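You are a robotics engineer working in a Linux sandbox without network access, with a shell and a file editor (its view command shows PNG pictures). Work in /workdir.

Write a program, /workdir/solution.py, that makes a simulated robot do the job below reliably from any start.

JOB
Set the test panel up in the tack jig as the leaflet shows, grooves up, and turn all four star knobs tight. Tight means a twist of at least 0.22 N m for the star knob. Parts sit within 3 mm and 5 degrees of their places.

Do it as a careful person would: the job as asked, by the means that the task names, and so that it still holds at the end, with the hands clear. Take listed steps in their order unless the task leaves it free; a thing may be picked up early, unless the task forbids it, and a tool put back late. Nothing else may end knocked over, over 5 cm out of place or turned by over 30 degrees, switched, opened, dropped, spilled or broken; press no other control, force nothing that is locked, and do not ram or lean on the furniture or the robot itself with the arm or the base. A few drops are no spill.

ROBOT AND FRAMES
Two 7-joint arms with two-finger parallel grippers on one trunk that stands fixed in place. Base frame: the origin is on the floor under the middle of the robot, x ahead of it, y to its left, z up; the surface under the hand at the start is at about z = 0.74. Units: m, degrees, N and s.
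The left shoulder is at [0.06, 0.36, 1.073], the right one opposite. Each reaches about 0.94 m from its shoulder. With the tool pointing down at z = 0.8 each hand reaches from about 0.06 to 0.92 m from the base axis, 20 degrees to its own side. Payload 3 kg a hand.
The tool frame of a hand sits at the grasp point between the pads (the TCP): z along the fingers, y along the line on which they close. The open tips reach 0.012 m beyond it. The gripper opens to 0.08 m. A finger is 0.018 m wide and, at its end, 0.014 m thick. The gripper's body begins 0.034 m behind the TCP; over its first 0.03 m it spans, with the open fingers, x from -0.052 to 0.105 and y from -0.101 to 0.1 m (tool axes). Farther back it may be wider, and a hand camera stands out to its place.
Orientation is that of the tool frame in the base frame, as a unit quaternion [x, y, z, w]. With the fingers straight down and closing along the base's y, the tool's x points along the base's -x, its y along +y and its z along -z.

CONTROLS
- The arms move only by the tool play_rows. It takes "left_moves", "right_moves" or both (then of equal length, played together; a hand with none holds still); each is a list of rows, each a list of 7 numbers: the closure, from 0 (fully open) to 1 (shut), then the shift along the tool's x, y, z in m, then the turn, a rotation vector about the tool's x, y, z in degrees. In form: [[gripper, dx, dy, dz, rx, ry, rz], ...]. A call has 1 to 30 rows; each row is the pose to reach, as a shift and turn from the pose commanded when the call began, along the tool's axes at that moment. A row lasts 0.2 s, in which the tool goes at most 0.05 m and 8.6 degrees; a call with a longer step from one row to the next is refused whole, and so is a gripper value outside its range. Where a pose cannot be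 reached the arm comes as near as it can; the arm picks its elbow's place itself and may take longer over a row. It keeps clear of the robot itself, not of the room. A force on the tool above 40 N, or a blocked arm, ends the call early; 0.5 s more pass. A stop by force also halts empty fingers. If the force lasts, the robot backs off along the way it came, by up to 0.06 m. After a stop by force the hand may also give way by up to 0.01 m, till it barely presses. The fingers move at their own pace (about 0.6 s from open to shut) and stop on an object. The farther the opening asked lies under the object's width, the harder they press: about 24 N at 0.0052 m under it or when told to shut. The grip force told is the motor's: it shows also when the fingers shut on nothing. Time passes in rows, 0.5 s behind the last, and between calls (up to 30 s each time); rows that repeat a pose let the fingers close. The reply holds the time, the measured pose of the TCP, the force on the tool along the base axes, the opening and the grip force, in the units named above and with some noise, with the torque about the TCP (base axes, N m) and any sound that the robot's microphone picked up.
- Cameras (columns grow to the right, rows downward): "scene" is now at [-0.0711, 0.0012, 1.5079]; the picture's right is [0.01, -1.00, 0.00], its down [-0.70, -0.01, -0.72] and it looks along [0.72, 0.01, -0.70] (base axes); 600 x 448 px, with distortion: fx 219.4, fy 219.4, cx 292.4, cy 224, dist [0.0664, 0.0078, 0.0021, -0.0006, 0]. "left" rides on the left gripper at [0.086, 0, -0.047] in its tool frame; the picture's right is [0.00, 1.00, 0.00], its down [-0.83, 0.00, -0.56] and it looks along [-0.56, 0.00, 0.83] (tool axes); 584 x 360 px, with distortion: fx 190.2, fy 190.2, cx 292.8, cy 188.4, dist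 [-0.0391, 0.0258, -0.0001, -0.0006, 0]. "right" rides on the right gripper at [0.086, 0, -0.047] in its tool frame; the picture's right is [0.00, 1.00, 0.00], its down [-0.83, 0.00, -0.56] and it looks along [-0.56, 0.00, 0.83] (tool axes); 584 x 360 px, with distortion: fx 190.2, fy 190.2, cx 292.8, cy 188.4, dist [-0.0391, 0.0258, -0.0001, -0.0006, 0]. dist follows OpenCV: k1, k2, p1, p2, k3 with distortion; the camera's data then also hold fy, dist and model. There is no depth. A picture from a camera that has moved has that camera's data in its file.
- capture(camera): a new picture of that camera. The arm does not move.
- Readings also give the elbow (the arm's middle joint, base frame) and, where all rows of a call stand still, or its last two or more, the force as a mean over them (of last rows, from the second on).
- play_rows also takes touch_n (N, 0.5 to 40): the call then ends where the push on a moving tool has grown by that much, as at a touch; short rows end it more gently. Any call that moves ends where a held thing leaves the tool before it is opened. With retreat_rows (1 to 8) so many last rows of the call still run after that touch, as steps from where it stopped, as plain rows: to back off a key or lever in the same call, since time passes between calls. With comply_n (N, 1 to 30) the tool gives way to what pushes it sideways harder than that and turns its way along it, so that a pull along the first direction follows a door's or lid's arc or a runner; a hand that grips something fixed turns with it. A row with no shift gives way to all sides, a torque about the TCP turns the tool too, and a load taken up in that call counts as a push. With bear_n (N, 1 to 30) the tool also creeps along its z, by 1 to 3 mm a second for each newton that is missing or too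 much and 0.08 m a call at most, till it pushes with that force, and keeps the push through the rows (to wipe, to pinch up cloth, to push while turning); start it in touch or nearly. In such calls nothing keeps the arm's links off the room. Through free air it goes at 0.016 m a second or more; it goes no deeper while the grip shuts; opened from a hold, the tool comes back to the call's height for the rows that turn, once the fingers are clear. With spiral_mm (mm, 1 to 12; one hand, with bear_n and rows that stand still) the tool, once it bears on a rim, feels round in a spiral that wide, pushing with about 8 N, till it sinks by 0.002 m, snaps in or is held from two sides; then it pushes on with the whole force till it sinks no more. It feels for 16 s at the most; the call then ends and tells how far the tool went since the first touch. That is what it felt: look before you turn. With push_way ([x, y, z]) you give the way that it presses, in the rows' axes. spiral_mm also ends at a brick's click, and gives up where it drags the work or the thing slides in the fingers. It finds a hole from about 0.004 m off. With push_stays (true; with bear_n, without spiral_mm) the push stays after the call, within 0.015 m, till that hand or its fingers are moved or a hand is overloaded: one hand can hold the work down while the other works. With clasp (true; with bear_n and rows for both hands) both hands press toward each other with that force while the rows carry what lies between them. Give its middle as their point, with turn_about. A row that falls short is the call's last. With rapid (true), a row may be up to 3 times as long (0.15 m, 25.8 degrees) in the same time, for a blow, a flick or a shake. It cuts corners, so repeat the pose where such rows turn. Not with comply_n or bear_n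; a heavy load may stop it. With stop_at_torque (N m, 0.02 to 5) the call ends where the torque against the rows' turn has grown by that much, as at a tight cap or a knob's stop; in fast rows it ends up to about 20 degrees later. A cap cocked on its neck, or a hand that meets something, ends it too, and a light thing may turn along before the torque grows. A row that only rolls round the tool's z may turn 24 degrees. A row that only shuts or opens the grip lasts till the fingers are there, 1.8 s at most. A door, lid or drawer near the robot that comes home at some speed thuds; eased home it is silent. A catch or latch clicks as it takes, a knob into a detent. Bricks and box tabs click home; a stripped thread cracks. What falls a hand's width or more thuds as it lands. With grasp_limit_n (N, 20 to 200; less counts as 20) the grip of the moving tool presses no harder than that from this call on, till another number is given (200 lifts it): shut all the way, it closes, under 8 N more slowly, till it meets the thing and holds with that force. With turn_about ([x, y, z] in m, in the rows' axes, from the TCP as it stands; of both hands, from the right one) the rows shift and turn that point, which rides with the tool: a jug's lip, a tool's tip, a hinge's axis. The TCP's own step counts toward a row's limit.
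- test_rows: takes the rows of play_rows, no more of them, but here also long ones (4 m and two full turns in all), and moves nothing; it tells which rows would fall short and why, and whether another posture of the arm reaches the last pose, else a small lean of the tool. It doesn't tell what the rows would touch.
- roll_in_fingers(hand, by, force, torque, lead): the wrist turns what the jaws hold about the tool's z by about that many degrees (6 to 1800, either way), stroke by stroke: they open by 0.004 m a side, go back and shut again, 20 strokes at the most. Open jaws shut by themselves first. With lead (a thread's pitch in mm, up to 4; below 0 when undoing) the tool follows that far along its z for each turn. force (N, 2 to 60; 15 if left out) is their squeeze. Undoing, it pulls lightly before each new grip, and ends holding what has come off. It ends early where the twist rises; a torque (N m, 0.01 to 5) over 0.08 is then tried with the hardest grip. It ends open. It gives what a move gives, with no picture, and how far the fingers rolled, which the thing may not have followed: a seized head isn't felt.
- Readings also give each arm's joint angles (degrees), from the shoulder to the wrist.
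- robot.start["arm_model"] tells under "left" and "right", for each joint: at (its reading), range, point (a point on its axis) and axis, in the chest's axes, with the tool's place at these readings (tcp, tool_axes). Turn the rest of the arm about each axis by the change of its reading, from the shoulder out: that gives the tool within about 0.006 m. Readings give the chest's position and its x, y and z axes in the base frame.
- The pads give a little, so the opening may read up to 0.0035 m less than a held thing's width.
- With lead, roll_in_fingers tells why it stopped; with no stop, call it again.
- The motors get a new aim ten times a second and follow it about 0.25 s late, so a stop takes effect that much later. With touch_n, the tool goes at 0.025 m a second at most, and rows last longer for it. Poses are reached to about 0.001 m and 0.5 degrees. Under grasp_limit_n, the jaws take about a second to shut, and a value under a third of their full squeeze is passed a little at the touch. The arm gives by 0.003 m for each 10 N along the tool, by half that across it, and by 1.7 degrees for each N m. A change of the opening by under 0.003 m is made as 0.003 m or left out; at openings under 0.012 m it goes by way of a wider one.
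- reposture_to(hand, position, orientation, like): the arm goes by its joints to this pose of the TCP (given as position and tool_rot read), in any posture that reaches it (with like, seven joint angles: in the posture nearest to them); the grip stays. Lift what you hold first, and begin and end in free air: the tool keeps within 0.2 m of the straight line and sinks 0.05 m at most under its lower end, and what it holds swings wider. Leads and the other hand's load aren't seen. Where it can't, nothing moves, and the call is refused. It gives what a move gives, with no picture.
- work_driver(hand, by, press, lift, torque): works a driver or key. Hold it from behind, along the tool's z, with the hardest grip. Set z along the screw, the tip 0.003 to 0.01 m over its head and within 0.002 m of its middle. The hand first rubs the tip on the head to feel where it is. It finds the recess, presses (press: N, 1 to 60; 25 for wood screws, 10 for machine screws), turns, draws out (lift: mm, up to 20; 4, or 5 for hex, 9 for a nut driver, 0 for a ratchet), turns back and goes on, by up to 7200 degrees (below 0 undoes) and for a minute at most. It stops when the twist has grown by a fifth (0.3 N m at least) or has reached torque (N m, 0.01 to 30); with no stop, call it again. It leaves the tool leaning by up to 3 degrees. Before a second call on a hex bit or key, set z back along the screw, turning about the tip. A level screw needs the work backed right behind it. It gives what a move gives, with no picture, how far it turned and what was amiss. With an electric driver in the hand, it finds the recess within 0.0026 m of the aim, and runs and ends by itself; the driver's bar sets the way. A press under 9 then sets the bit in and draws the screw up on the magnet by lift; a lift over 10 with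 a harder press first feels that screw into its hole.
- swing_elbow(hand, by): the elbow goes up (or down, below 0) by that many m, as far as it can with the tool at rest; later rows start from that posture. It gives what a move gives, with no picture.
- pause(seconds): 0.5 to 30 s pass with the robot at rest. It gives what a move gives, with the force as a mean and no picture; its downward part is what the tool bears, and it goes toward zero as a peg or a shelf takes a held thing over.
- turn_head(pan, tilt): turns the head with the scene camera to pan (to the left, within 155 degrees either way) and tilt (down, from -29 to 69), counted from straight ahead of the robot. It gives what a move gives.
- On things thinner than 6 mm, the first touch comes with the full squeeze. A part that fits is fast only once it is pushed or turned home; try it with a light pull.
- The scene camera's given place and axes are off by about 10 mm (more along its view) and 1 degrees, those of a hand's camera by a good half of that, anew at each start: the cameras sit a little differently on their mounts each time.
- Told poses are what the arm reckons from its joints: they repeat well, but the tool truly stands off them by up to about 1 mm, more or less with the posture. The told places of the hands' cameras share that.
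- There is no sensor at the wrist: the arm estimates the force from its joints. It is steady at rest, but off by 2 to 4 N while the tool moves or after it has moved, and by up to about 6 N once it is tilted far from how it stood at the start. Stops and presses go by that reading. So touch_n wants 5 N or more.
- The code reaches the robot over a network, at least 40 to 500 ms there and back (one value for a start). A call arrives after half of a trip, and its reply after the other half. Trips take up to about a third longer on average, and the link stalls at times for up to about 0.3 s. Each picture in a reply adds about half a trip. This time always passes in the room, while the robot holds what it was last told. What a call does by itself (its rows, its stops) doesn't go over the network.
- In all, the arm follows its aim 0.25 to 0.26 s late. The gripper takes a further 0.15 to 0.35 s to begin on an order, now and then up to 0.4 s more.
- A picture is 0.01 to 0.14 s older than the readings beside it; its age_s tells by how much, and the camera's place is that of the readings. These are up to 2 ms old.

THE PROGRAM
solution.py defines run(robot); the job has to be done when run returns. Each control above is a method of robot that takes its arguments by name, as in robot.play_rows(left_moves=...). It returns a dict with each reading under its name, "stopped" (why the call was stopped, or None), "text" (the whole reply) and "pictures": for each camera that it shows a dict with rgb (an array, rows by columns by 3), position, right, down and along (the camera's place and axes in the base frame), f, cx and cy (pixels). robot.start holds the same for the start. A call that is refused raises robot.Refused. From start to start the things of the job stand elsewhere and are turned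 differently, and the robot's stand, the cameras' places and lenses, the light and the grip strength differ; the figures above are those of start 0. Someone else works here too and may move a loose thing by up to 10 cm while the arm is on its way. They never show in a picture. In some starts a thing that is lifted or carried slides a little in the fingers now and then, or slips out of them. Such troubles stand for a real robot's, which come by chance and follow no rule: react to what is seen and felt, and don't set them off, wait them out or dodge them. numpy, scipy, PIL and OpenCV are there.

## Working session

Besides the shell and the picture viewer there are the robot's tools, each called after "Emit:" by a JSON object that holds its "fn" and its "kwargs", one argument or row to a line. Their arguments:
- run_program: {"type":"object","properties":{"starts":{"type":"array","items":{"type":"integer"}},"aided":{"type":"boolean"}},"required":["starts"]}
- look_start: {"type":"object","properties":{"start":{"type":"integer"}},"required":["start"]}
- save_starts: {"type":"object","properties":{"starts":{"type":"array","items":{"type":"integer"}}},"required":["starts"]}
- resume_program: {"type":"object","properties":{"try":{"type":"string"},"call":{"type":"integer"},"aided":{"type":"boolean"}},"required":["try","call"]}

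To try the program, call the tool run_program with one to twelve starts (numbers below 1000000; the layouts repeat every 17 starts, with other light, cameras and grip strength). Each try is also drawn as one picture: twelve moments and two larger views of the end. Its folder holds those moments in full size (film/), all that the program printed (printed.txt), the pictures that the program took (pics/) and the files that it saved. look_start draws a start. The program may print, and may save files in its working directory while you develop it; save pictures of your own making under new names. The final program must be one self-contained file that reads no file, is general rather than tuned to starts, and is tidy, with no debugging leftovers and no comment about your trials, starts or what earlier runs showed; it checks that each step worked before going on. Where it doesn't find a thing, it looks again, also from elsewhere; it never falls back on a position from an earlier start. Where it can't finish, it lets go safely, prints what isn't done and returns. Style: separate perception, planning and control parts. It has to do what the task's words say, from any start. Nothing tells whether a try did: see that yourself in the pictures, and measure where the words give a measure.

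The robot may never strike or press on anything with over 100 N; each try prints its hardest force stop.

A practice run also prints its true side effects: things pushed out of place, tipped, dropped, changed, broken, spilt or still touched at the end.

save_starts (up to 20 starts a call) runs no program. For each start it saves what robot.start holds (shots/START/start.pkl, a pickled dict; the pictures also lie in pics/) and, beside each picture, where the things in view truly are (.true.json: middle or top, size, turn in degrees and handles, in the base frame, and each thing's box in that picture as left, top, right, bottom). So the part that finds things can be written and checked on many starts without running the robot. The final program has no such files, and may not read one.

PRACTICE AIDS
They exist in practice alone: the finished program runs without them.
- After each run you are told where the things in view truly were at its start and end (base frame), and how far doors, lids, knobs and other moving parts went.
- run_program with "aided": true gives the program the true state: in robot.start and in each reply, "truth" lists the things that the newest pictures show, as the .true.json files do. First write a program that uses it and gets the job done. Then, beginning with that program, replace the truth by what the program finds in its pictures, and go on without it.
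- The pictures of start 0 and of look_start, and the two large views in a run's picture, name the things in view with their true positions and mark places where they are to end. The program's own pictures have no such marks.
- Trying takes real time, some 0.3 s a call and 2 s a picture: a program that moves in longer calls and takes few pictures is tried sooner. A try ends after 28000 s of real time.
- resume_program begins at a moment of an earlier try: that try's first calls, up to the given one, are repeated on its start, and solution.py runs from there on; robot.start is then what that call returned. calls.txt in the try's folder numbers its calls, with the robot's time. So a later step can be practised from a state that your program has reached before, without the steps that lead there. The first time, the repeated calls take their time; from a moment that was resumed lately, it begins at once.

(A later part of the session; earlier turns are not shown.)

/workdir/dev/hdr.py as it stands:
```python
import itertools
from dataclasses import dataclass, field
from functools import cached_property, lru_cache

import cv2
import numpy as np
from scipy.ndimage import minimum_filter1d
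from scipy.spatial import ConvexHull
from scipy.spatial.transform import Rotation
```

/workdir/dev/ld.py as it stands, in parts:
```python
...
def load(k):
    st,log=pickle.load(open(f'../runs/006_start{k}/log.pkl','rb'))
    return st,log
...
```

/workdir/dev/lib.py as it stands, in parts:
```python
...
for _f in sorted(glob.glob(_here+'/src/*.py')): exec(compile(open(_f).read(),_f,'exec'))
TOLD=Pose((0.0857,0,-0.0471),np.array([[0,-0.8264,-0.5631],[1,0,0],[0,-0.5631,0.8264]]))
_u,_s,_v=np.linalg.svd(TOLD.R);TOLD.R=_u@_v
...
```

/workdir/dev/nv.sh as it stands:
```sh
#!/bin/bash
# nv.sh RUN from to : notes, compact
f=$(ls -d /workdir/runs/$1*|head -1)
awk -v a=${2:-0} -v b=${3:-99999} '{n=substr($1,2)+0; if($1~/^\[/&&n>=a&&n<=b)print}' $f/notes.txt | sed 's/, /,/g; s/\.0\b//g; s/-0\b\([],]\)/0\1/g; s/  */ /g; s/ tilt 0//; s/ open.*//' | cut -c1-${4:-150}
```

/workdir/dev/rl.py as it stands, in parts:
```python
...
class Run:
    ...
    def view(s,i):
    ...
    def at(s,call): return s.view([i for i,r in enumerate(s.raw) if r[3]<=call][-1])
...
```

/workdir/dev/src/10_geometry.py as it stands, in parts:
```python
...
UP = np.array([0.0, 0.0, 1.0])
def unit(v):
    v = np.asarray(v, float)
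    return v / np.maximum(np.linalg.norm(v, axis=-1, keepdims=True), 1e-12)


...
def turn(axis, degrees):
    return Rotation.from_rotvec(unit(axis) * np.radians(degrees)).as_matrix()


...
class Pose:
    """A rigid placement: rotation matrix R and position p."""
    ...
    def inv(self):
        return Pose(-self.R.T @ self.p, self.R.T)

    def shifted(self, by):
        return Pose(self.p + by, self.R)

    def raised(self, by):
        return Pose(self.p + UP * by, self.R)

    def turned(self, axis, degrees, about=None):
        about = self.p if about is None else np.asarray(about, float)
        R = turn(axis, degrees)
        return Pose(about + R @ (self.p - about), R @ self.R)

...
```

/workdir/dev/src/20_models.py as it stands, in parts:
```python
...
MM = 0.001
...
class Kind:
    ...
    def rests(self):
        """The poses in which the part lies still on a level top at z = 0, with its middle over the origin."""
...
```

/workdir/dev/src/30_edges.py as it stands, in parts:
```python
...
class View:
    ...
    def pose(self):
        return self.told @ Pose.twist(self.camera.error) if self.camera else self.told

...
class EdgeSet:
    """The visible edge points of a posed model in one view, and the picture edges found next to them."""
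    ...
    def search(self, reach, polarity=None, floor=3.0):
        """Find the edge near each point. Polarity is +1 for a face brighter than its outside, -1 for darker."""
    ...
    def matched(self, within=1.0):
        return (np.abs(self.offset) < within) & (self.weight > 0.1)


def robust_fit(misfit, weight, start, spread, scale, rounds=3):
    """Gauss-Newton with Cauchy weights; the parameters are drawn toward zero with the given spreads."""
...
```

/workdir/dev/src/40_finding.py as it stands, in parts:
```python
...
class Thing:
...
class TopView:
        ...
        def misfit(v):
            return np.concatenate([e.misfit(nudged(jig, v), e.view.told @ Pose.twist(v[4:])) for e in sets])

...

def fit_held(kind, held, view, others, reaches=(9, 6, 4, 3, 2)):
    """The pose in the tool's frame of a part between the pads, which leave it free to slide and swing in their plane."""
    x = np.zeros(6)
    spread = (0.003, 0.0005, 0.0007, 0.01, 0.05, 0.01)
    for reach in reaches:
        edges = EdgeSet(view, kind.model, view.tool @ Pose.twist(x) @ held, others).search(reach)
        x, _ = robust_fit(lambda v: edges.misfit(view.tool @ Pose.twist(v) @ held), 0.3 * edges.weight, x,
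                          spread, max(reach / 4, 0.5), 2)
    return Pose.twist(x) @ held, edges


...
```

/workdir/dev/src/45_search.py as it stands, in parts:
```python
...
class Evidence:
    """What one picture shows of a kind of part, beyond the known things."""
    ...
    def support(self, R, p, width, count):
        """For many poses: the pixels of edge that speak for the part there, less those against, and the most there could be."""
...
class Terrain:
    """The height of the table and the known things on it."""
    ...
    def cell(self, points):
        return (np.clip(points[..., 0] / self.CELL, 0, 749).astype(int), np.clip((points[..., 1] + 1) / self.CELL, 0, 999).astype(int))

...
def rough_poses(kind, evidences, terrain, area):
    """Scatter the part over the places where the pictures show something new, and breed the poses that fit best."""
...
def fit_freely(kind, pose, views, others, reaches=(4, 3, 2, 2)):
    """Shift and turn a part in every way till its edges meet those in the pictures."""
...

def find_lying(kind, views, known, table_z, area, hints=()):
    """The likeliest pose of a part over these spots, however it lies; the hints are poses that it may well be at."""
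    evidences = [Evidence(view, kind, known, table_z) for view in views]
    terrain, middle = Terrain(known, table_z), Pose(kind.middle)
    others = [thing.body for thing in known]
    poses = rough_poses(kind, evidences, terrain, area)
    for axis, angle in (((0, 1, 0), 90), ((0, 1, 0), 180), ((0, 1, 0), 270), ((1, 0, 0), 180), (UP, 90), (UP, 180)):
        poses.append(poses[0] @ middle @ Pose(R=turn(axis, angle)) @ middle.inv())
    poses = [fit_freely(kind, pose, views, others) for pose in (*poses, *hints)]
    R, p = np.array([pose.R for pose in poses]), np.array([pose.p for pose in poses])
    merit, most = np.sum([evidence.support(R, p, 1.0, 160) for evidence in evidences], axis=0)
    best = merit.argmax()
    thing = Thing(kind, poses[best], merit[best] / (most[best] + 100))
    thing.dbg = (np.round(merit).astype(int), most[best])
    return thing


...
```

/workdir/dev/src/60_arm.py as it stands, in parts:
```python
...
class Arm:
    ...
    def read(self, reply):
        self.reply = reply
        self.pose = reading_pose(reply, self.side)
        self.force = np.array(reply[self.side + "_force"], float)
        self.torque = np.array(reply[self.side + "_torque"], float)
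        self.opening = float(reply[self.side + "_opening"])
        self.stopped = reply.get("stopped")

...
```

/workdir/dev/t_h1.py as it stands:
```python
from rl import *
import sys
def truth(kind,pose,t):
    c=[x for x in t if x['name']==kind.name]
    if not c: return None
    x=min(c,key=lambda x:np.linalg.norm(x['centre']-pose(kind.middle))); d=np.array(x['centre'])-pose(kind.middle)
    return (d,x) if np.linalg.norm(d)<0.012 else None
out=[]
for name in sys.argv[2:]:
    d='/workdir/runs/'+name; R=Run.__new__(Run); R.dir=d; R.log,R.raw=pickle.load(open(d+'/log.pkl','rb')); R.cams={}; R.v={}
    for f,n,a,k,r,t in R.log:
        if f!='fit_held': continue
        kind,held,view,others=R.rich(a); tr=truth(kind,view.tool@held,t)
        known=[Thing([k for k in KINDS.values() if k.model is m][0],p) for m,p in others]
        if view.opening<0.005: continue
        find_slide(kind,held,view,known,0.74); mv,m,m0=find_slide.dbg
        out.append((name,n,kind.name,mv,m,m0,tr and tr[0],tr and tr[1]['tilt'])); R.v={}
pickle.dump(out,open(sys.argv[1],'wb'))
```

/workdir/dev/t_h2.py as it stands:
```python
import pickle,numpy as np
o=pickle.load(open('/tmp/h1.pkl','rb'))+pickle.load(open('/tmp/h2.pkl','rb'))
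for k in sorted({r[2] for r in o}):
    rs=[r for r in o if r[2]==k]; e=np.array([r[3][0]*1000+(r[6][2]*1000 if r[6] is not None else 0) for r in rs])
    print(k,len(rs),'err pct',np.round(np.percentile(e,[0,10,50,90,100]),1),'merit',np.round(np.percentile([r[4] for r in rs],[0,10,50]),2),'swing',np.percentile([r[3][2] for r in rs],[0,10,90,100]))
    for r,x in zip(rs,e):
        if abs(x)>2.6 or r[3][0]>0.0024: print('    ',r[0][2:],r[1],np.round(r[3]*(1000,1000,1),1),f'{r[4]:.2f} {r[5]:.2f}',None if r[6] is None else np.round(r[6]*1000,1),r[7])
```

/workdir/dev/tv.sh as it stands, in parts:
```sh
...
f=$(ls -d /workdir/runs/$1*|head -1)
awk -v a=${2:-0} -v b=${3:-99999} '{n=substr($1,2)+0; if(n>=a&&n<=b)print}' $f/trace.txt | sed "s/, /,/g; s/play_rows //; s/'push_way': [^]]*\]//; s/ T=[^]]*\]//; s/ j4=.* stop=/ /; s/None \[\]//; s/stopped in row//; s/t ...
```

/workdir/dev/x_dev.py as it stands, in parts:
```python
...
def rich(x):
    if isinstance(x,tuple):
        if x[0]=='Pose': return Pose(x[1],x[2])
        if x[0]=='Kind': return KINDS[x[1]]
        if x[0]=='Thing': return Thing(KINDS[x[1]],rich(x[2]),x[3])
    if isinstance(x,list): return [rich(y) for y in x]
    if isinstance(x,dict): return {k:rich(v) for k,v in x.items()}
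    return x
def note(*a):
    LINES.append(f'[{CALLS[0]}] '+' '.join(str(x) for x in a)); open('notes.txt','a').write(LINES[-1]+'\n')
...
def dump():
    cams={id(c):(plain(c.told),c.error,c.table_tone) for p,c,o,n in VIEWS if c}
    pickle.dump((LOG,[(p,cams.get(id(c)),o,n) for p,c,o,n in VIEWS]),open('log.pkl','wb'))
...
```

```bash
cd /workdir/dev; for r in 014_start2 014_start5; do n=$(grep -m1 "star knob" /workdir/runs/$r/notes.txt | sed 's/\].*//; s/\[//'); ./nv.sh $r $n 9999 130 | grep -v lifted | head -24; done; grep -h "roll_in\|spiral" /workdir/runs/014_start2/trace.txt | tail -8 | sed "s/, /,/g; s/'push_way': [^]]*\]//; s/ j4=.* stop=/ /" | cut -c1-330
```

```text
[346] end 0.94 true [0.5,0,0] yaw 0
[346] snapshot 6
[346] star knob far left left 0.3 [0,0,25] lean 0
[349] sight 0.81 [2.1,-0.6,0] [0,0,0.8] true [-2,0.8,0] yaw -29.5
[356] vision [0,-0.2,-0.4] [0.2,-0.1,0] 0.44/111 jig [0.1,0.3,0.2] [0,0,0.1] true [-1.4,1.4,0.3] yaw 29.8
[358] lower 0 0 [0.2,-1.3,-0.6] [ 0.9 -2.8 -0.2]
[359] spiral [0.1,-1.3,-0.8] [ 4.8 -2.5 -0.4] : the force on the tool passed i
[360] roll 160 the grip shut on nothing [-5.8,0.1,1.4]
[362] roll 160 the jaws are shut,and hold nothing [-0.3,0.2,-0.4]
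[364] roll 160 the jaws are shut,and hold nothing [-0.3,0.3,-1.5]
[366] roll 160 the jaws are shut,and hold nothing [-0.3,-0.8,-0.5]
[368] roll 160 the jaws are shut,and hold nothing [0.7,0.4,-0.3]
[370] roll 160 the jaws are shut,and hold nothing [-0.3,0.2,-0.4]
[373] pull 5.9 [-0.1 -0.2 -1.2] 0
[377] end 0 true [-49.5,-16,-28] yaw 12 tilt 180
[377] star knob near left right 0.6 [-0.5,0,26.1] lean -8
[380] sight 0.73 [0.7,-0.1,0] [0,0,-0.7] true [104.4,345,57] yaw -23.7 tilt 180
[387] vision [-0.9,0.2,-0.1] [-0.1,0.4,0] 0.60/105 jig [0.2,0.2,0] [0,0,0] true [72.8,-16.9,-41.9] yaw 11.9 tilt 180
[389] lower 0 0 [-0.2,0,0.7] [1.4 0.2 0.8]
[390] spiral [-0.3,0,0.7] [1.3 1.2 0.8] ): it sank and bears again,or i
[391] roll 1030 None [-0.3,1,-3.4]
[393] roll 1800 None [-0.4,-0.8,-5.8]
[396] pull -0.3 [ 1.3 -0.8 0.4] 0.0339
[400] end 0.69 true [73.5,-16,-28] yaw 12 tilt 180
[800] t=2273.2 roll_in_fingers left n=0 {'hand': 'left','by': 1080.0,'force': 15,'torque': 0.35,'lead': 1.25} p=[817.1,148.8,850.2] F=[-0.5,-1.7,-1.6] T=[0.3,0.1,0.04] open=0.0 grip=0.0 the jaws are shut,and hold nothing []
[802] t=2276.5 roll_in_fingers left n=0 {'hand': 'left','by': 1080.0,'force': 15,'torque': 0.35,'lead': 1.25} p=[817.1,148.8,850.3] F=[-0.4,-1.7,-1.6] T=[0.32,0.1,0.04] open=0.0 grip=0.0 the jaws are shut,and hold nothing []
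[820] t=2304.0 roll_in_fingers left n=0 {'hand': 'left','by': 1080.0,'force': 15,'torque': 0.35,'lead': 1.25} p=[817.1,149.3,850.2] F=[1.1,-1.1,-1.5] T=[0.33,0.14,-0.01] open=0.0 grip=0.1 the jaws are shut,and hold nothing []
[822] t=2307.3 roll_in_fingers left n=0 {'hand': 'left','by': 1080.0,'force': 15,'torque': 0.35,'lead': 1.25} p=[817.1,149.3,850.2] F=[1.1,-1.1,-1.5] T=[0.33,0.15,-0.02] open=0.0 grip=0.1 the jaws are shut,and hold nothing []
[824] t=2310.7 roll_in_fingers left n=0 {'hand': 'left','by': 1080.0,'force': 15,'torque': 0.35,'lead': 1.25} p=[817.1,149.3,850.2] F=[1.0,-1.1,-1.5] T=[0.33,0.14,-0.02] open=0.0 grip=0.0 the jaws are shut,and hold nothing []
[826] t=2314.0 roll_in_fingers left n=0 {'hand': 'left','by': 1080.0,'force': 15,'torque': 0.35,'lead': 1.25} p=[817.1,149.3,850.2] F=[1.0,-1.1,-1.5] T=[0.34,0.14,-0.03] open=0.0 grip=0.0 the jaws are shut,and hold nothing []
[828] t=2317.4 roll_in_fingers left n=0 {'hand': 'left','by': 1080.0,'force': 15,'torque': 0.35,'lead': 1.25} p=[817.1,149.3,850.2] F=[1.1,-1.1,-1.5] T=[0.33,0.14,-0.02] open=0.0 grip=0.1 the jaws are shut,and hold nothing []
[830] t=2320.8 roll_in_fingers left n=0 {'hand': 'left','by': 1080.0,'force': 15,'torque': 0.35,'lead': 1.25} p=[817.1,149.3,850.2] F=[1.1,-1.1,-1.4] T=[0.33,0.13,-0.02] open=0.0 grip=0.0 the jaws are shut,and hold nothing []
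```

```bash
cd /workdir/dev; ls /workdir/runs | tr '\n' ' '; for r in 012_start0 013_start0; do ./nv.sh $r 0 9999 120 | grep -v "lifted\|sight" | head -30; done
```

```text
002_start0 003_start0 004_start0 005_start0 006_start1 006_start13 006_start2 006_start6 006_start7 006_start9 007_start0 008_start0 009_start0 010_start0 011_start0 012_start0 013_start0 014_start1 014_start2 014_start3 014_start4 014_start5 014_start6 014_start7 014_start8 015_start0 015_start13 015_start14 015_start2 015_start3 015_start4 015_start5 015_start7 [1] time_s: 860.7 | fingers rolled: 890 | strokes: 6 ['stopped','text','time_s','left_position','left_tool_rot','left_fo
[2] true [-1.2,0.4,-1.1] yaw -20.9 [{'name': 'star knob','centre': [0.693,0.15,0.837],'size': [0.04,0.035,0.026],'yaw': 
[3] time_s: 882 | fingers rolled: 1 | strokes: 2 | stopped: the twist at the wrist rose to the torque asked for ['stoppe
[4] true [-1.2,0.4,-1.1] yaw -24.9 [{'name': 'star knob','centre': [0.693,0.15,0.837],'size': [0.04,0.035,0.026],'yaw': 
[6] grip 0.0341 [ 0.1 0.02 -0.05]
[8] 0 180 0.0342 [0.13 0.08 0.73] [-175] time_s: 887.5 | left joints allow a turn about the tool's z of: [260,-130]
[10] 1 180 0.035 [0.17 0.04 0.77] [-175] time_s: 888.7 | left joints allow a turn about the tool's z of: [250,-130]
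[12] 2 -112.6 0.0357 [0.11 0.01 0.91] [-175] time_s: 889.8 | left joints allow a turn about the tool's z of: [250,-130]
[14] 3 -90 0.0367 [ 0.26 -0.05 0.62] [-175] time_s: 891 | left joints allow a turn about the tool's z of: [250,-130]
[16] 4 90 0.0373 [0.19 0.18 0.8 ] [-175] time_s: 892.1 | left joints allow a turn about the tool's z of: [250,-140]
[18] 5 36.9 0.038 [0.11 0.12 0.58] [-175] time_s: 893.2 | left joints allow a turn about the tool's z of: [240,-140]
[20] 6 36.9 0.0384 [ 0.04 -0.01 0.58] [-175] time_s: 894.4 | left joints allow a turn about the tool's z of: [240,-140]
[22] 7 0 0.0386 [0.22 0.12 0.67] [-175] time_s: 895.5 | left joints allow a turn about the tool's z of: [240,-150]
[24] 8 0 0.0387 [ 0.15 -0.02 0.53] [-175] time_s: 896.6 | left joints allow a turn about the tool's z of: [230,-150]
[26] 9 0 0.0389 [0.19 0.08 0.53] [-175] time_s: 897.8 | left joints allow a turn about the tool's z of: [230,-150]
[28] 10 -36.9 0.0389 [0.28 0. 0.33] [-175] time_s: 898.9 | left joints allow a turn about the tool's z of: [230,-160]
[30] 11 -36.9 0.0387 [ 0.01 -0.06 0.4 ] [-175] time_s: 900 | left joints allow a turn about the tool's z of: [220,-160]
[32] 12 -36.9 0.0386 [-0.02 0.26 0.32] [-175] time_s: 901.2 | left joints allow a turn about the tool's z of: [220,-160]
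[34] 13 -53.1 0.0382 [0.19 0.18 0.18] [-175] time_s: 902.3 | left joints allow a turn about the tool's z of: [220,-160]
[0] star knob far right right 0.7 [-0.5,0,26.1] lean -8
[8] vision [-1,0,0] [-0.1,0.4,0] 0.49/98 jig [0.1,0.7,0] [0,0,0] true [-0.5,-0.2,-0.1] yaw -29.7
[10] lower 0 0 [0.4,0.1,8.2] [2.4 0. 4.3]
[10] snapshot k
[11] time_s: 760.6 | fingers rolled: 990 | strokes: 7 [816.7,-49.4,857.6] 35
[12] time_s: 824.8 | fingers rolled: 810 | strokes: 6 [816.2,-49.8,856] 37
[13] [('cl',[0.817,0.051,0.819],90,0),('cl',[0.694,0.049,0.819],90,0),('st',[0.817,-0.05,0.839],-63,0)]
[16] end true [0.2,0.6,0.9] yaw 27.1
[16] star knob near right right 0 [0,0,25] lean 0
[24] vision [-1.2,0,0] [0,1,0] 0.52/98 jig [0.2,-0.4,0.1] [0,0,0] true [-0.4,-0.6,-0.3] yaw 29.3
[26] lower 0 0 [-0.2,0.8,8.2] [1.1 0. 4.1]
[26] snapshot k
[27] time_s: 909.9 | fingers rolled: 1050 | strokes: 7 [693.6,-50.2,854.5] 48
[28] time_s: 971 | fingers rolled: 750 | strokes: 6 [693.9,-49.7,852.3] 58
[29] [('cl',[0.817,0.051,0.819],90,0),('cl',[0.694,0.049,0.819],90,0),('st',[0.694,-0.05,0.839],-1,0),('st',[0.817,-0.05
[32] end true [0.2,0.4,0.9] yaw 29.1
[32] star knob far left left 0.3 [-0.5,0,26.1] lean -8
[41] vision [-0.6,-0.1,-0.2] [0.1,0.4,0] 0.51/107 jig [0.3,-0.1,0] [0,0,0] true [-1.5,2.2,0.2] yaw 29.1
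[43] lower 0 0 [0.4,-0.8,6.9] [ 0. -1.3 1.3]
[44] firm [0.4,-0.8,6.9] [-1.8 -2.5 14.5]
[44] snapshot k
[45] time_s: 1067.3 | fingers rolled: 1060 | strokes: 7 [816.4,150.5,855.1] 38
[46] time_s: 1130 | fingers rolled: 740 | strokes: 6 [816.1,150.7,855.3] 36
[47] [('cl',[0.817,0.051,0.819],90,0),('cl',[0.694,0.049,0.819],90,0),('st',[0.817,0.15,0.839],-1,0),('st',[0.694,-0.05,
[50] end true [-0.2,0.6,0.9] yaw 29.1
[50] star knob near left right 0.6 [-0.5,0,26.1] lean -8
[59] vision [-1.4,0,0] [-0.1,0.8,0] 0.50/107 jig [-0.1,-0.4,0] [0,0,0] true [-0.7,0.6,-0.2] yaw -29.6
[61] lower 0 0 [-1,0.6,7.9] [-1.8 -3.1 3. ]
[61] snapshot k
[62] time_s: 1224.3 | fingers rolled: 1030 | strokes: 7 [693.1,149.7,856.9] 34
```

```bash
cd /workdir/dev; cp -r src /tmp/src_015; mkdir -p old; cp -r src old/src_015
python - <<'E'
s=open('src/45_search.py').read()
i=s.index('def find_lying(')
s=s[:i]+'''def squared_up(kind, pose, terrain):
    """The pose put right if the part nearly lies flat on something, in one of its rests."""
    centre, corners = pose(kind.middle), pose(kind.model.corners)
    levels = np.unique(terrain.heights[terrain.cell(pose(kind.model.cloud))])
    options = [(0.0045, pose)]
    for rest, symmetry in itertools.product(kind.rests, kind.symmetries):
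        up = pose.R @ (rest @ symmetry).R[2]
        if up[2] > 0.97:
            level = pose.turned(np.cross(up, UP), np.degrees(np.arccos(min(up[2], 1))), centre)
            gaps = levels - level(kind.model.corners)[:, 2].min()
            level = level.raised(gaps[np.abs(gaps).argmin()])
            options.append((np.linalg.norm(level(kind.model.corners) - corners, axis=1).max(), level))
    return min(options, key=lambda option: option[0])[1]


def find_lying(kind, views, known, table_z, area, hints=()):
    """The likeliest pose of a part over these spots, however it lies; the hints are poses that it may well be at."""
    evidences = [Evidence(view, kind, known, table_z) for view in views]
    terrain, middle = Terrain(known, table_z), Pose(kind.middle)
    others = [thing.body for thing in known]
    poses = rough_poses(kind, evidences, terrain, area)
    for axis, angle in (((0, 1, 0), 90), ((0, 1, 0), 180), ((0, 1, 0), 270), ((1, 0, 0), 180), (UP, 90), (UP, 180)):
        poses.append(poses[0] @ middle @ Pose(R=turn(axis, angle)) @ middle.inv())
    poses = [fit_freely(kind, pose, views, others) for pose in (*poses, *hints)]
    R, p = np.array([pose.R for pose in poses]), np.array([pose.p for pose in poses])
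    merit, most = np.sum([evidence.support(R, p, 1.0, 160) for evidence in evidences], axis=0)
    best = merit.argmax()
    return Thing(kind, squared_up(kind, poses[best], terrain), merit[best] / (most[best] + 100))


def find_slide(kind, held, view, known, table_z):
    """The pose in the tool's frame of a part that may have slid down between the pads, and swung if it is long."""
    down = unit((-UP @ view.tool.R) * (1, 0, 1))
    ways = np.array([down, (0, 1, 0), np.cross(down, (0, 1, 0))])
    along, swings = ((-2, 0, 2), np.arange(-10, 11)) if kind.is_long else ((0,), (0,))
    moves = np.array(list(itertools.product(np.arange(-2, 14, 0.5), (-0.8, -0.4, 0, 0.4, 0.8), along, swings)))
    swing = Rotation.from_rotvec(moves[:, 3:] * (0, 1, 0), degrees=True).as_matrix()
    R, p = swing @ held.R, swing @ held.p + MM * moves[:, :3] @ ways
    merit, most = Evidence(view, kind, known, table_z).support(view.tool.R @ R, view.tool(p), 1.5, 96)
    best = (merit / (most.mean() + 1) - 0.005 * np.minimum(np.abs(moves).sum(1), 10)).argmax()
    note('  slide', moves[best], round(merit[best] / (most.mean() + 1), 2))
    return Pose(p[best], R[best])
'''
open('src/45_search.py','w').write(s)
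s=open('t_h1.py').read()
s=s.replace("find_slide(kind,held,view,known,0.74); mv,m,m0=find_slide.dbg","""if not kind.is_long: continue
        se=find_slide(kind,held,view,known,0.74); _,mv,m=NOTE; mv=mv[[0,2,3]]*(.001,.001,1)
        se,e=fit_held(kind,se,view,others,(3,2,2)); m0=e.matched().mean(); mv[0]=((view.tool@held)(kind.middle)-(view.tool@se)(kind.middle))[2]; mv[2]=Rotation.from_matrix(se.R@held.R.T).as_rotvec(degrees=True)[1]""")
s=s.replace("out=[]","""out=[]
import lib
NOTE=[]
def _n(*a): NOTE[:]=a
lib.note=_n""")
open('t_h1.py','w').write(s)
s=open('lib.py').read().replace("TOLD=Pose(","def note(*a): pass\nTOLD=Pose(",1)
open('lib.py','w').write(s)
E
export OMP_NUM_THREADS=1; time (python t_h1.py /tmp/h1.pkl 014_start{1,2,3,4,5} 015_start{3,5} & python t_h1.py /tmp/h2.pkl 014_start{6,7,8} 015_start{2,7,13,14,0,4}; wait); python t_h2.py
```

```text
backing bar 45 err pct [-1.8 -0.7  0.4  1.9  2.9] merit [0.21 0.22 0.3 ] swing [-1.85042233 -1.06079285  0.77033448  1.73703374]
     5_start5 58 [1.6 0.  0.1] 0.30 0.61 [-0.1 -0.7  1.3] 0
     4_start7 42 [ 1.9  2.  -0.5] 0.25 0.79 [ 0.3 -1.3  0.9] 0
clamp bar 7 err pct [-1.9 -1.3 -0.4 -0.1  0.1] merit [0.35 0.36 0.39] swing [-1.14635202 -0.71755204  0.45062777  0.45475049]
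middle plank 15 err pct [-1.7 -1.3 -0.3  1.6  2.8] merit [0.14 0.15 0.26] swing [-3.23156715 -2.1354826   1.33022293  3.0772482 ]
     5_start5 135 [1.2 0.  3.1] 0.31 0.49 [0.3 1.2 1.6] 0
sill plank 26 err pct [-3.7 -1.2 -0.2  1.7  2.2] merit [0.06 0.12 0.27] swing [-2.37052573 -0.39768633  0.68729194  1.25136248]
     4_start6 191 [ 1.7 -2.  -2.4] 0.32 0.76 [ 1.2  0.7 -5.3] 0
real	0m45.937s
user	1m4.430s
sys	0m5.111s
```

```bash
cd /workdir/dev; python - <<'E'
s=open('src/45_search.py').read()
i=s.index('def find_slide(')
s=s[:i]+'''def find_held(kind, held, view, known, table_z):
    """The pose in the tool's frame of a part that may have slid down between the pads, and swung if it is long.

    Changes that are smaller than one picture can tell are left out."""
    down = unit((-UP @ view.tool.R) * (1, 0, 1))
    ways = np.array([down, (0, 1, 0), np.cross(down, (0, 1, 0))])
    along, swings = (np.arange(-3, 4), (-12, -9, -6, -4, 0, 4, 6, 9, 12)) if kind.is_long else ((0,), (0,))
    moves = np.array(list(itertools.product(np.arange(-2, 14, 0.5), (-0.8, -0.4, 0, 0.4, 0.8), along, swings)))
    turns = Rotation.from_rotvec(moves[:, 3:] * (0, 1, 0), degrees=True).as_matrix()
    R, p = turns @ held.R, turns @ held.p + MM * moves[:, :3] @ ways
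    merit, most = Evidence(view, kind, known, table_z).support(view.tool.R @ R, view.tool(p), 1.5, 96)
    merit = merit / (most.mean() + 1)
    best = (merit - 0.005 * np.minimum(np.abs(moves[:, :3]).sum(1), 8) - 0.1 * (moves[:, 3] != 0)).argmax()
    note('  slide', moves[best], round(merit[best], 2))
    seen = Pose(p[best], R[best])
    if kind.is_long:
        seen = fit_held(kind, seen, view, [thing.body for thing in known])
    slide = (seen(kind.middle) - held(kind.middle)) @ down
    return (seen if kind.is_long else held.shifted(down * slide)).shifted(-down * slide * (slide < 0.002))
'''
open('src/45_search.py','w').write(s)
s=open('src/40_finding.py').read()
i=s.index('def fit_held(')
s=s[:i]+'''def fit_held(kind, held, view, others):
    """Shift a part between the pads till its edges meet those in the picture; the pose is in the tool's frame."""
    x = np.zeros(3)
    for reach in (5, 4, 3, 2):
        edges = EdgeSet(view, kind.model, view.tool @ held.shifted(x), others).search(reach)
        x, _ = robust_fit(lambda v: edges.misfit(view.tool @ held.shifted(v)), 0.3 * edges.weight, x,
                          (0.003, 0.0005, 0.001), max(reach / 4, 0.5), 2)
    return held.shifted(x)
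'''
open('src/40_finding.py','w').write(s)
s=open('t_h1.py').read()
i=s.index("        if not kind.is_long: continue"); j=s.index("        out.append")
s=s[:i]+"""        se=find_held(kind,held,view,known,0.74); _,mv,m=NOTE; old=R.rich(r)[0]
        e=lambda h: (np.array(tr[1]['centre'])-(view.tool@h)(kind.middle))*1000 if tr else np.zeros(3)
        out.append((name,n,kind.name,mv,m,e(se),e(held),e(old),((view.tool@held)(kind.middle)-(view.tool@se)(kind.middle))[2]*1000)); R.v={}
pickle.dump(out,open(sys.argv[1],'wb'))
"""
open('t_h1.py','w').write(s)
open('t_h2.py','w').write('''import pickle,numpy as np
o=pickle.load(open('/tmp/h1.pkl','rb'))+pickle.load(open('/tmp/h2.pkl','rb'))
for k in sorted({r[2] for r in o}):
    rs=[r for r in o if r[2]==k]
    print(k,len(rs),'rms new/held/old',[np.round(np.sqrt((np.array([r[i] for r in rs])**2).mean(0)),1).tolist() for i in (5,6,7)],'merit',np.round(np.percentile([r[4] for r in rs],[0,10,50]),2))
    for r in rs:
        if abs(r[8])>0.1 or r[3][3] or np.abs(r[5]).max()>2.5: print('    ',r[0][2:],r[1],r[3],r[4],'slide',round(r[8],1),np.round(r[5],1),np.round(r[6],1))
''')
E
export OMP_NUM_THREADS=1; time (python t_h1.py /tmp/h1.pkl 014_start{1,2,3,4,5} 015_start{3,5} & python t_h1.py /tmp/h2.pkl 014_start{6,7,8} 015_start{2,7,13,14,0,4}; wait); python t_h2.py
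```

```text
backing bar 45 rms new/held/old [[0.7, 0.7, 0.8], [1.0, 1.0, 0.8], [0.7, 0.8, 0.9]] merit [0.22 0.24 0.29]
clamp bar 7 rms new/held/old [[0.4, 0.5, 0.5], [0.4, 0.8, 0.5], [0.4, 0.5, 0.4]] merit [0.35 0.36 0.41]
middle plank 15 rms new/held/old [[0.7, 1.2, 1.0], [0.9, 1.0, 1.0], [0.7, 0.8, 0.7]] merit [0.13 0.13 0.28]
     5_start3 153 [-1.5 -0.4 -3.   0. ] 0.34 slide -0.0 [-0.4 -2.7  1.2] [-0.6  0.3  1.2]
     5_start3 155 [-1.5 -0.4 -3.   0. ] 0.16 slide -0.0 [-0.  -2.7  1.8] [-0.4  0.1  1.8]
run-off tab 89 rms new/held/old [[0.8, 0.8, 0.9], [0.8, 0.8, 0.9], [1.1, 0.8, 1.1]] merit [0.07 0.16 0.33]
     4_start1 83 [ 3.  -0.4  0.   0. ] 0.18 slide 3.0 [0.2 1.4 0.1] [ 0.2  1.4 -2.9]
sill plank 26 rms new/held/old [[0.7, 0.7, 1.1], [0.9, 1.1, 1.5], [0.7, 0.7, 1.2]] merit [0.05 0.09 0.28]
     4_start6 191 [ 4.   0.4 -1.   0. ] 0.32 slide 4.3 [ 0.6  0.3 -1. ] [ 1.2  0.7 -5.3]
star knob 28 rms new/held/old [[0.7, 0.5, 0.4], [0.7, 0.5, 0.4], [0.7, 0.7, 0.4]] merit [0.19 0.24 0.28]
stop pin 45 rms new/held/old [[1.2, 0.8, 1.5], [1.2, 0.8, 1.6], [1.3, 1.0, 1.7]] merit [-0.03  0.26  0.39]
     4_start2 228 [2.5 0.8 0.  0. ] 0.57 slide 2.5 [-0.6 -0.1 -0.9] [-0.6 -0.1 -3.4]
     4_start5 239 [-1.5  0.   0.   0. ] -0.03 slide 0.0 [-4.2  0.5  5.2] [-4.2  0.5  5.2]
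     4_start5 257 [-2.   0.8  0.   0. ] 0.17 slide 0.0 [ 0.2 -0.7  4.4] [ 0.2 -0.7  4.4]
     4_start6 312 [-2.  0.  0.  0.] 0.04 slide 0.0 [-3.7 -0.6  3.6] [-3.7 -0.6  3.6]
real	1m13.817s
user	1m56.695s
sys	0m6.017s
```

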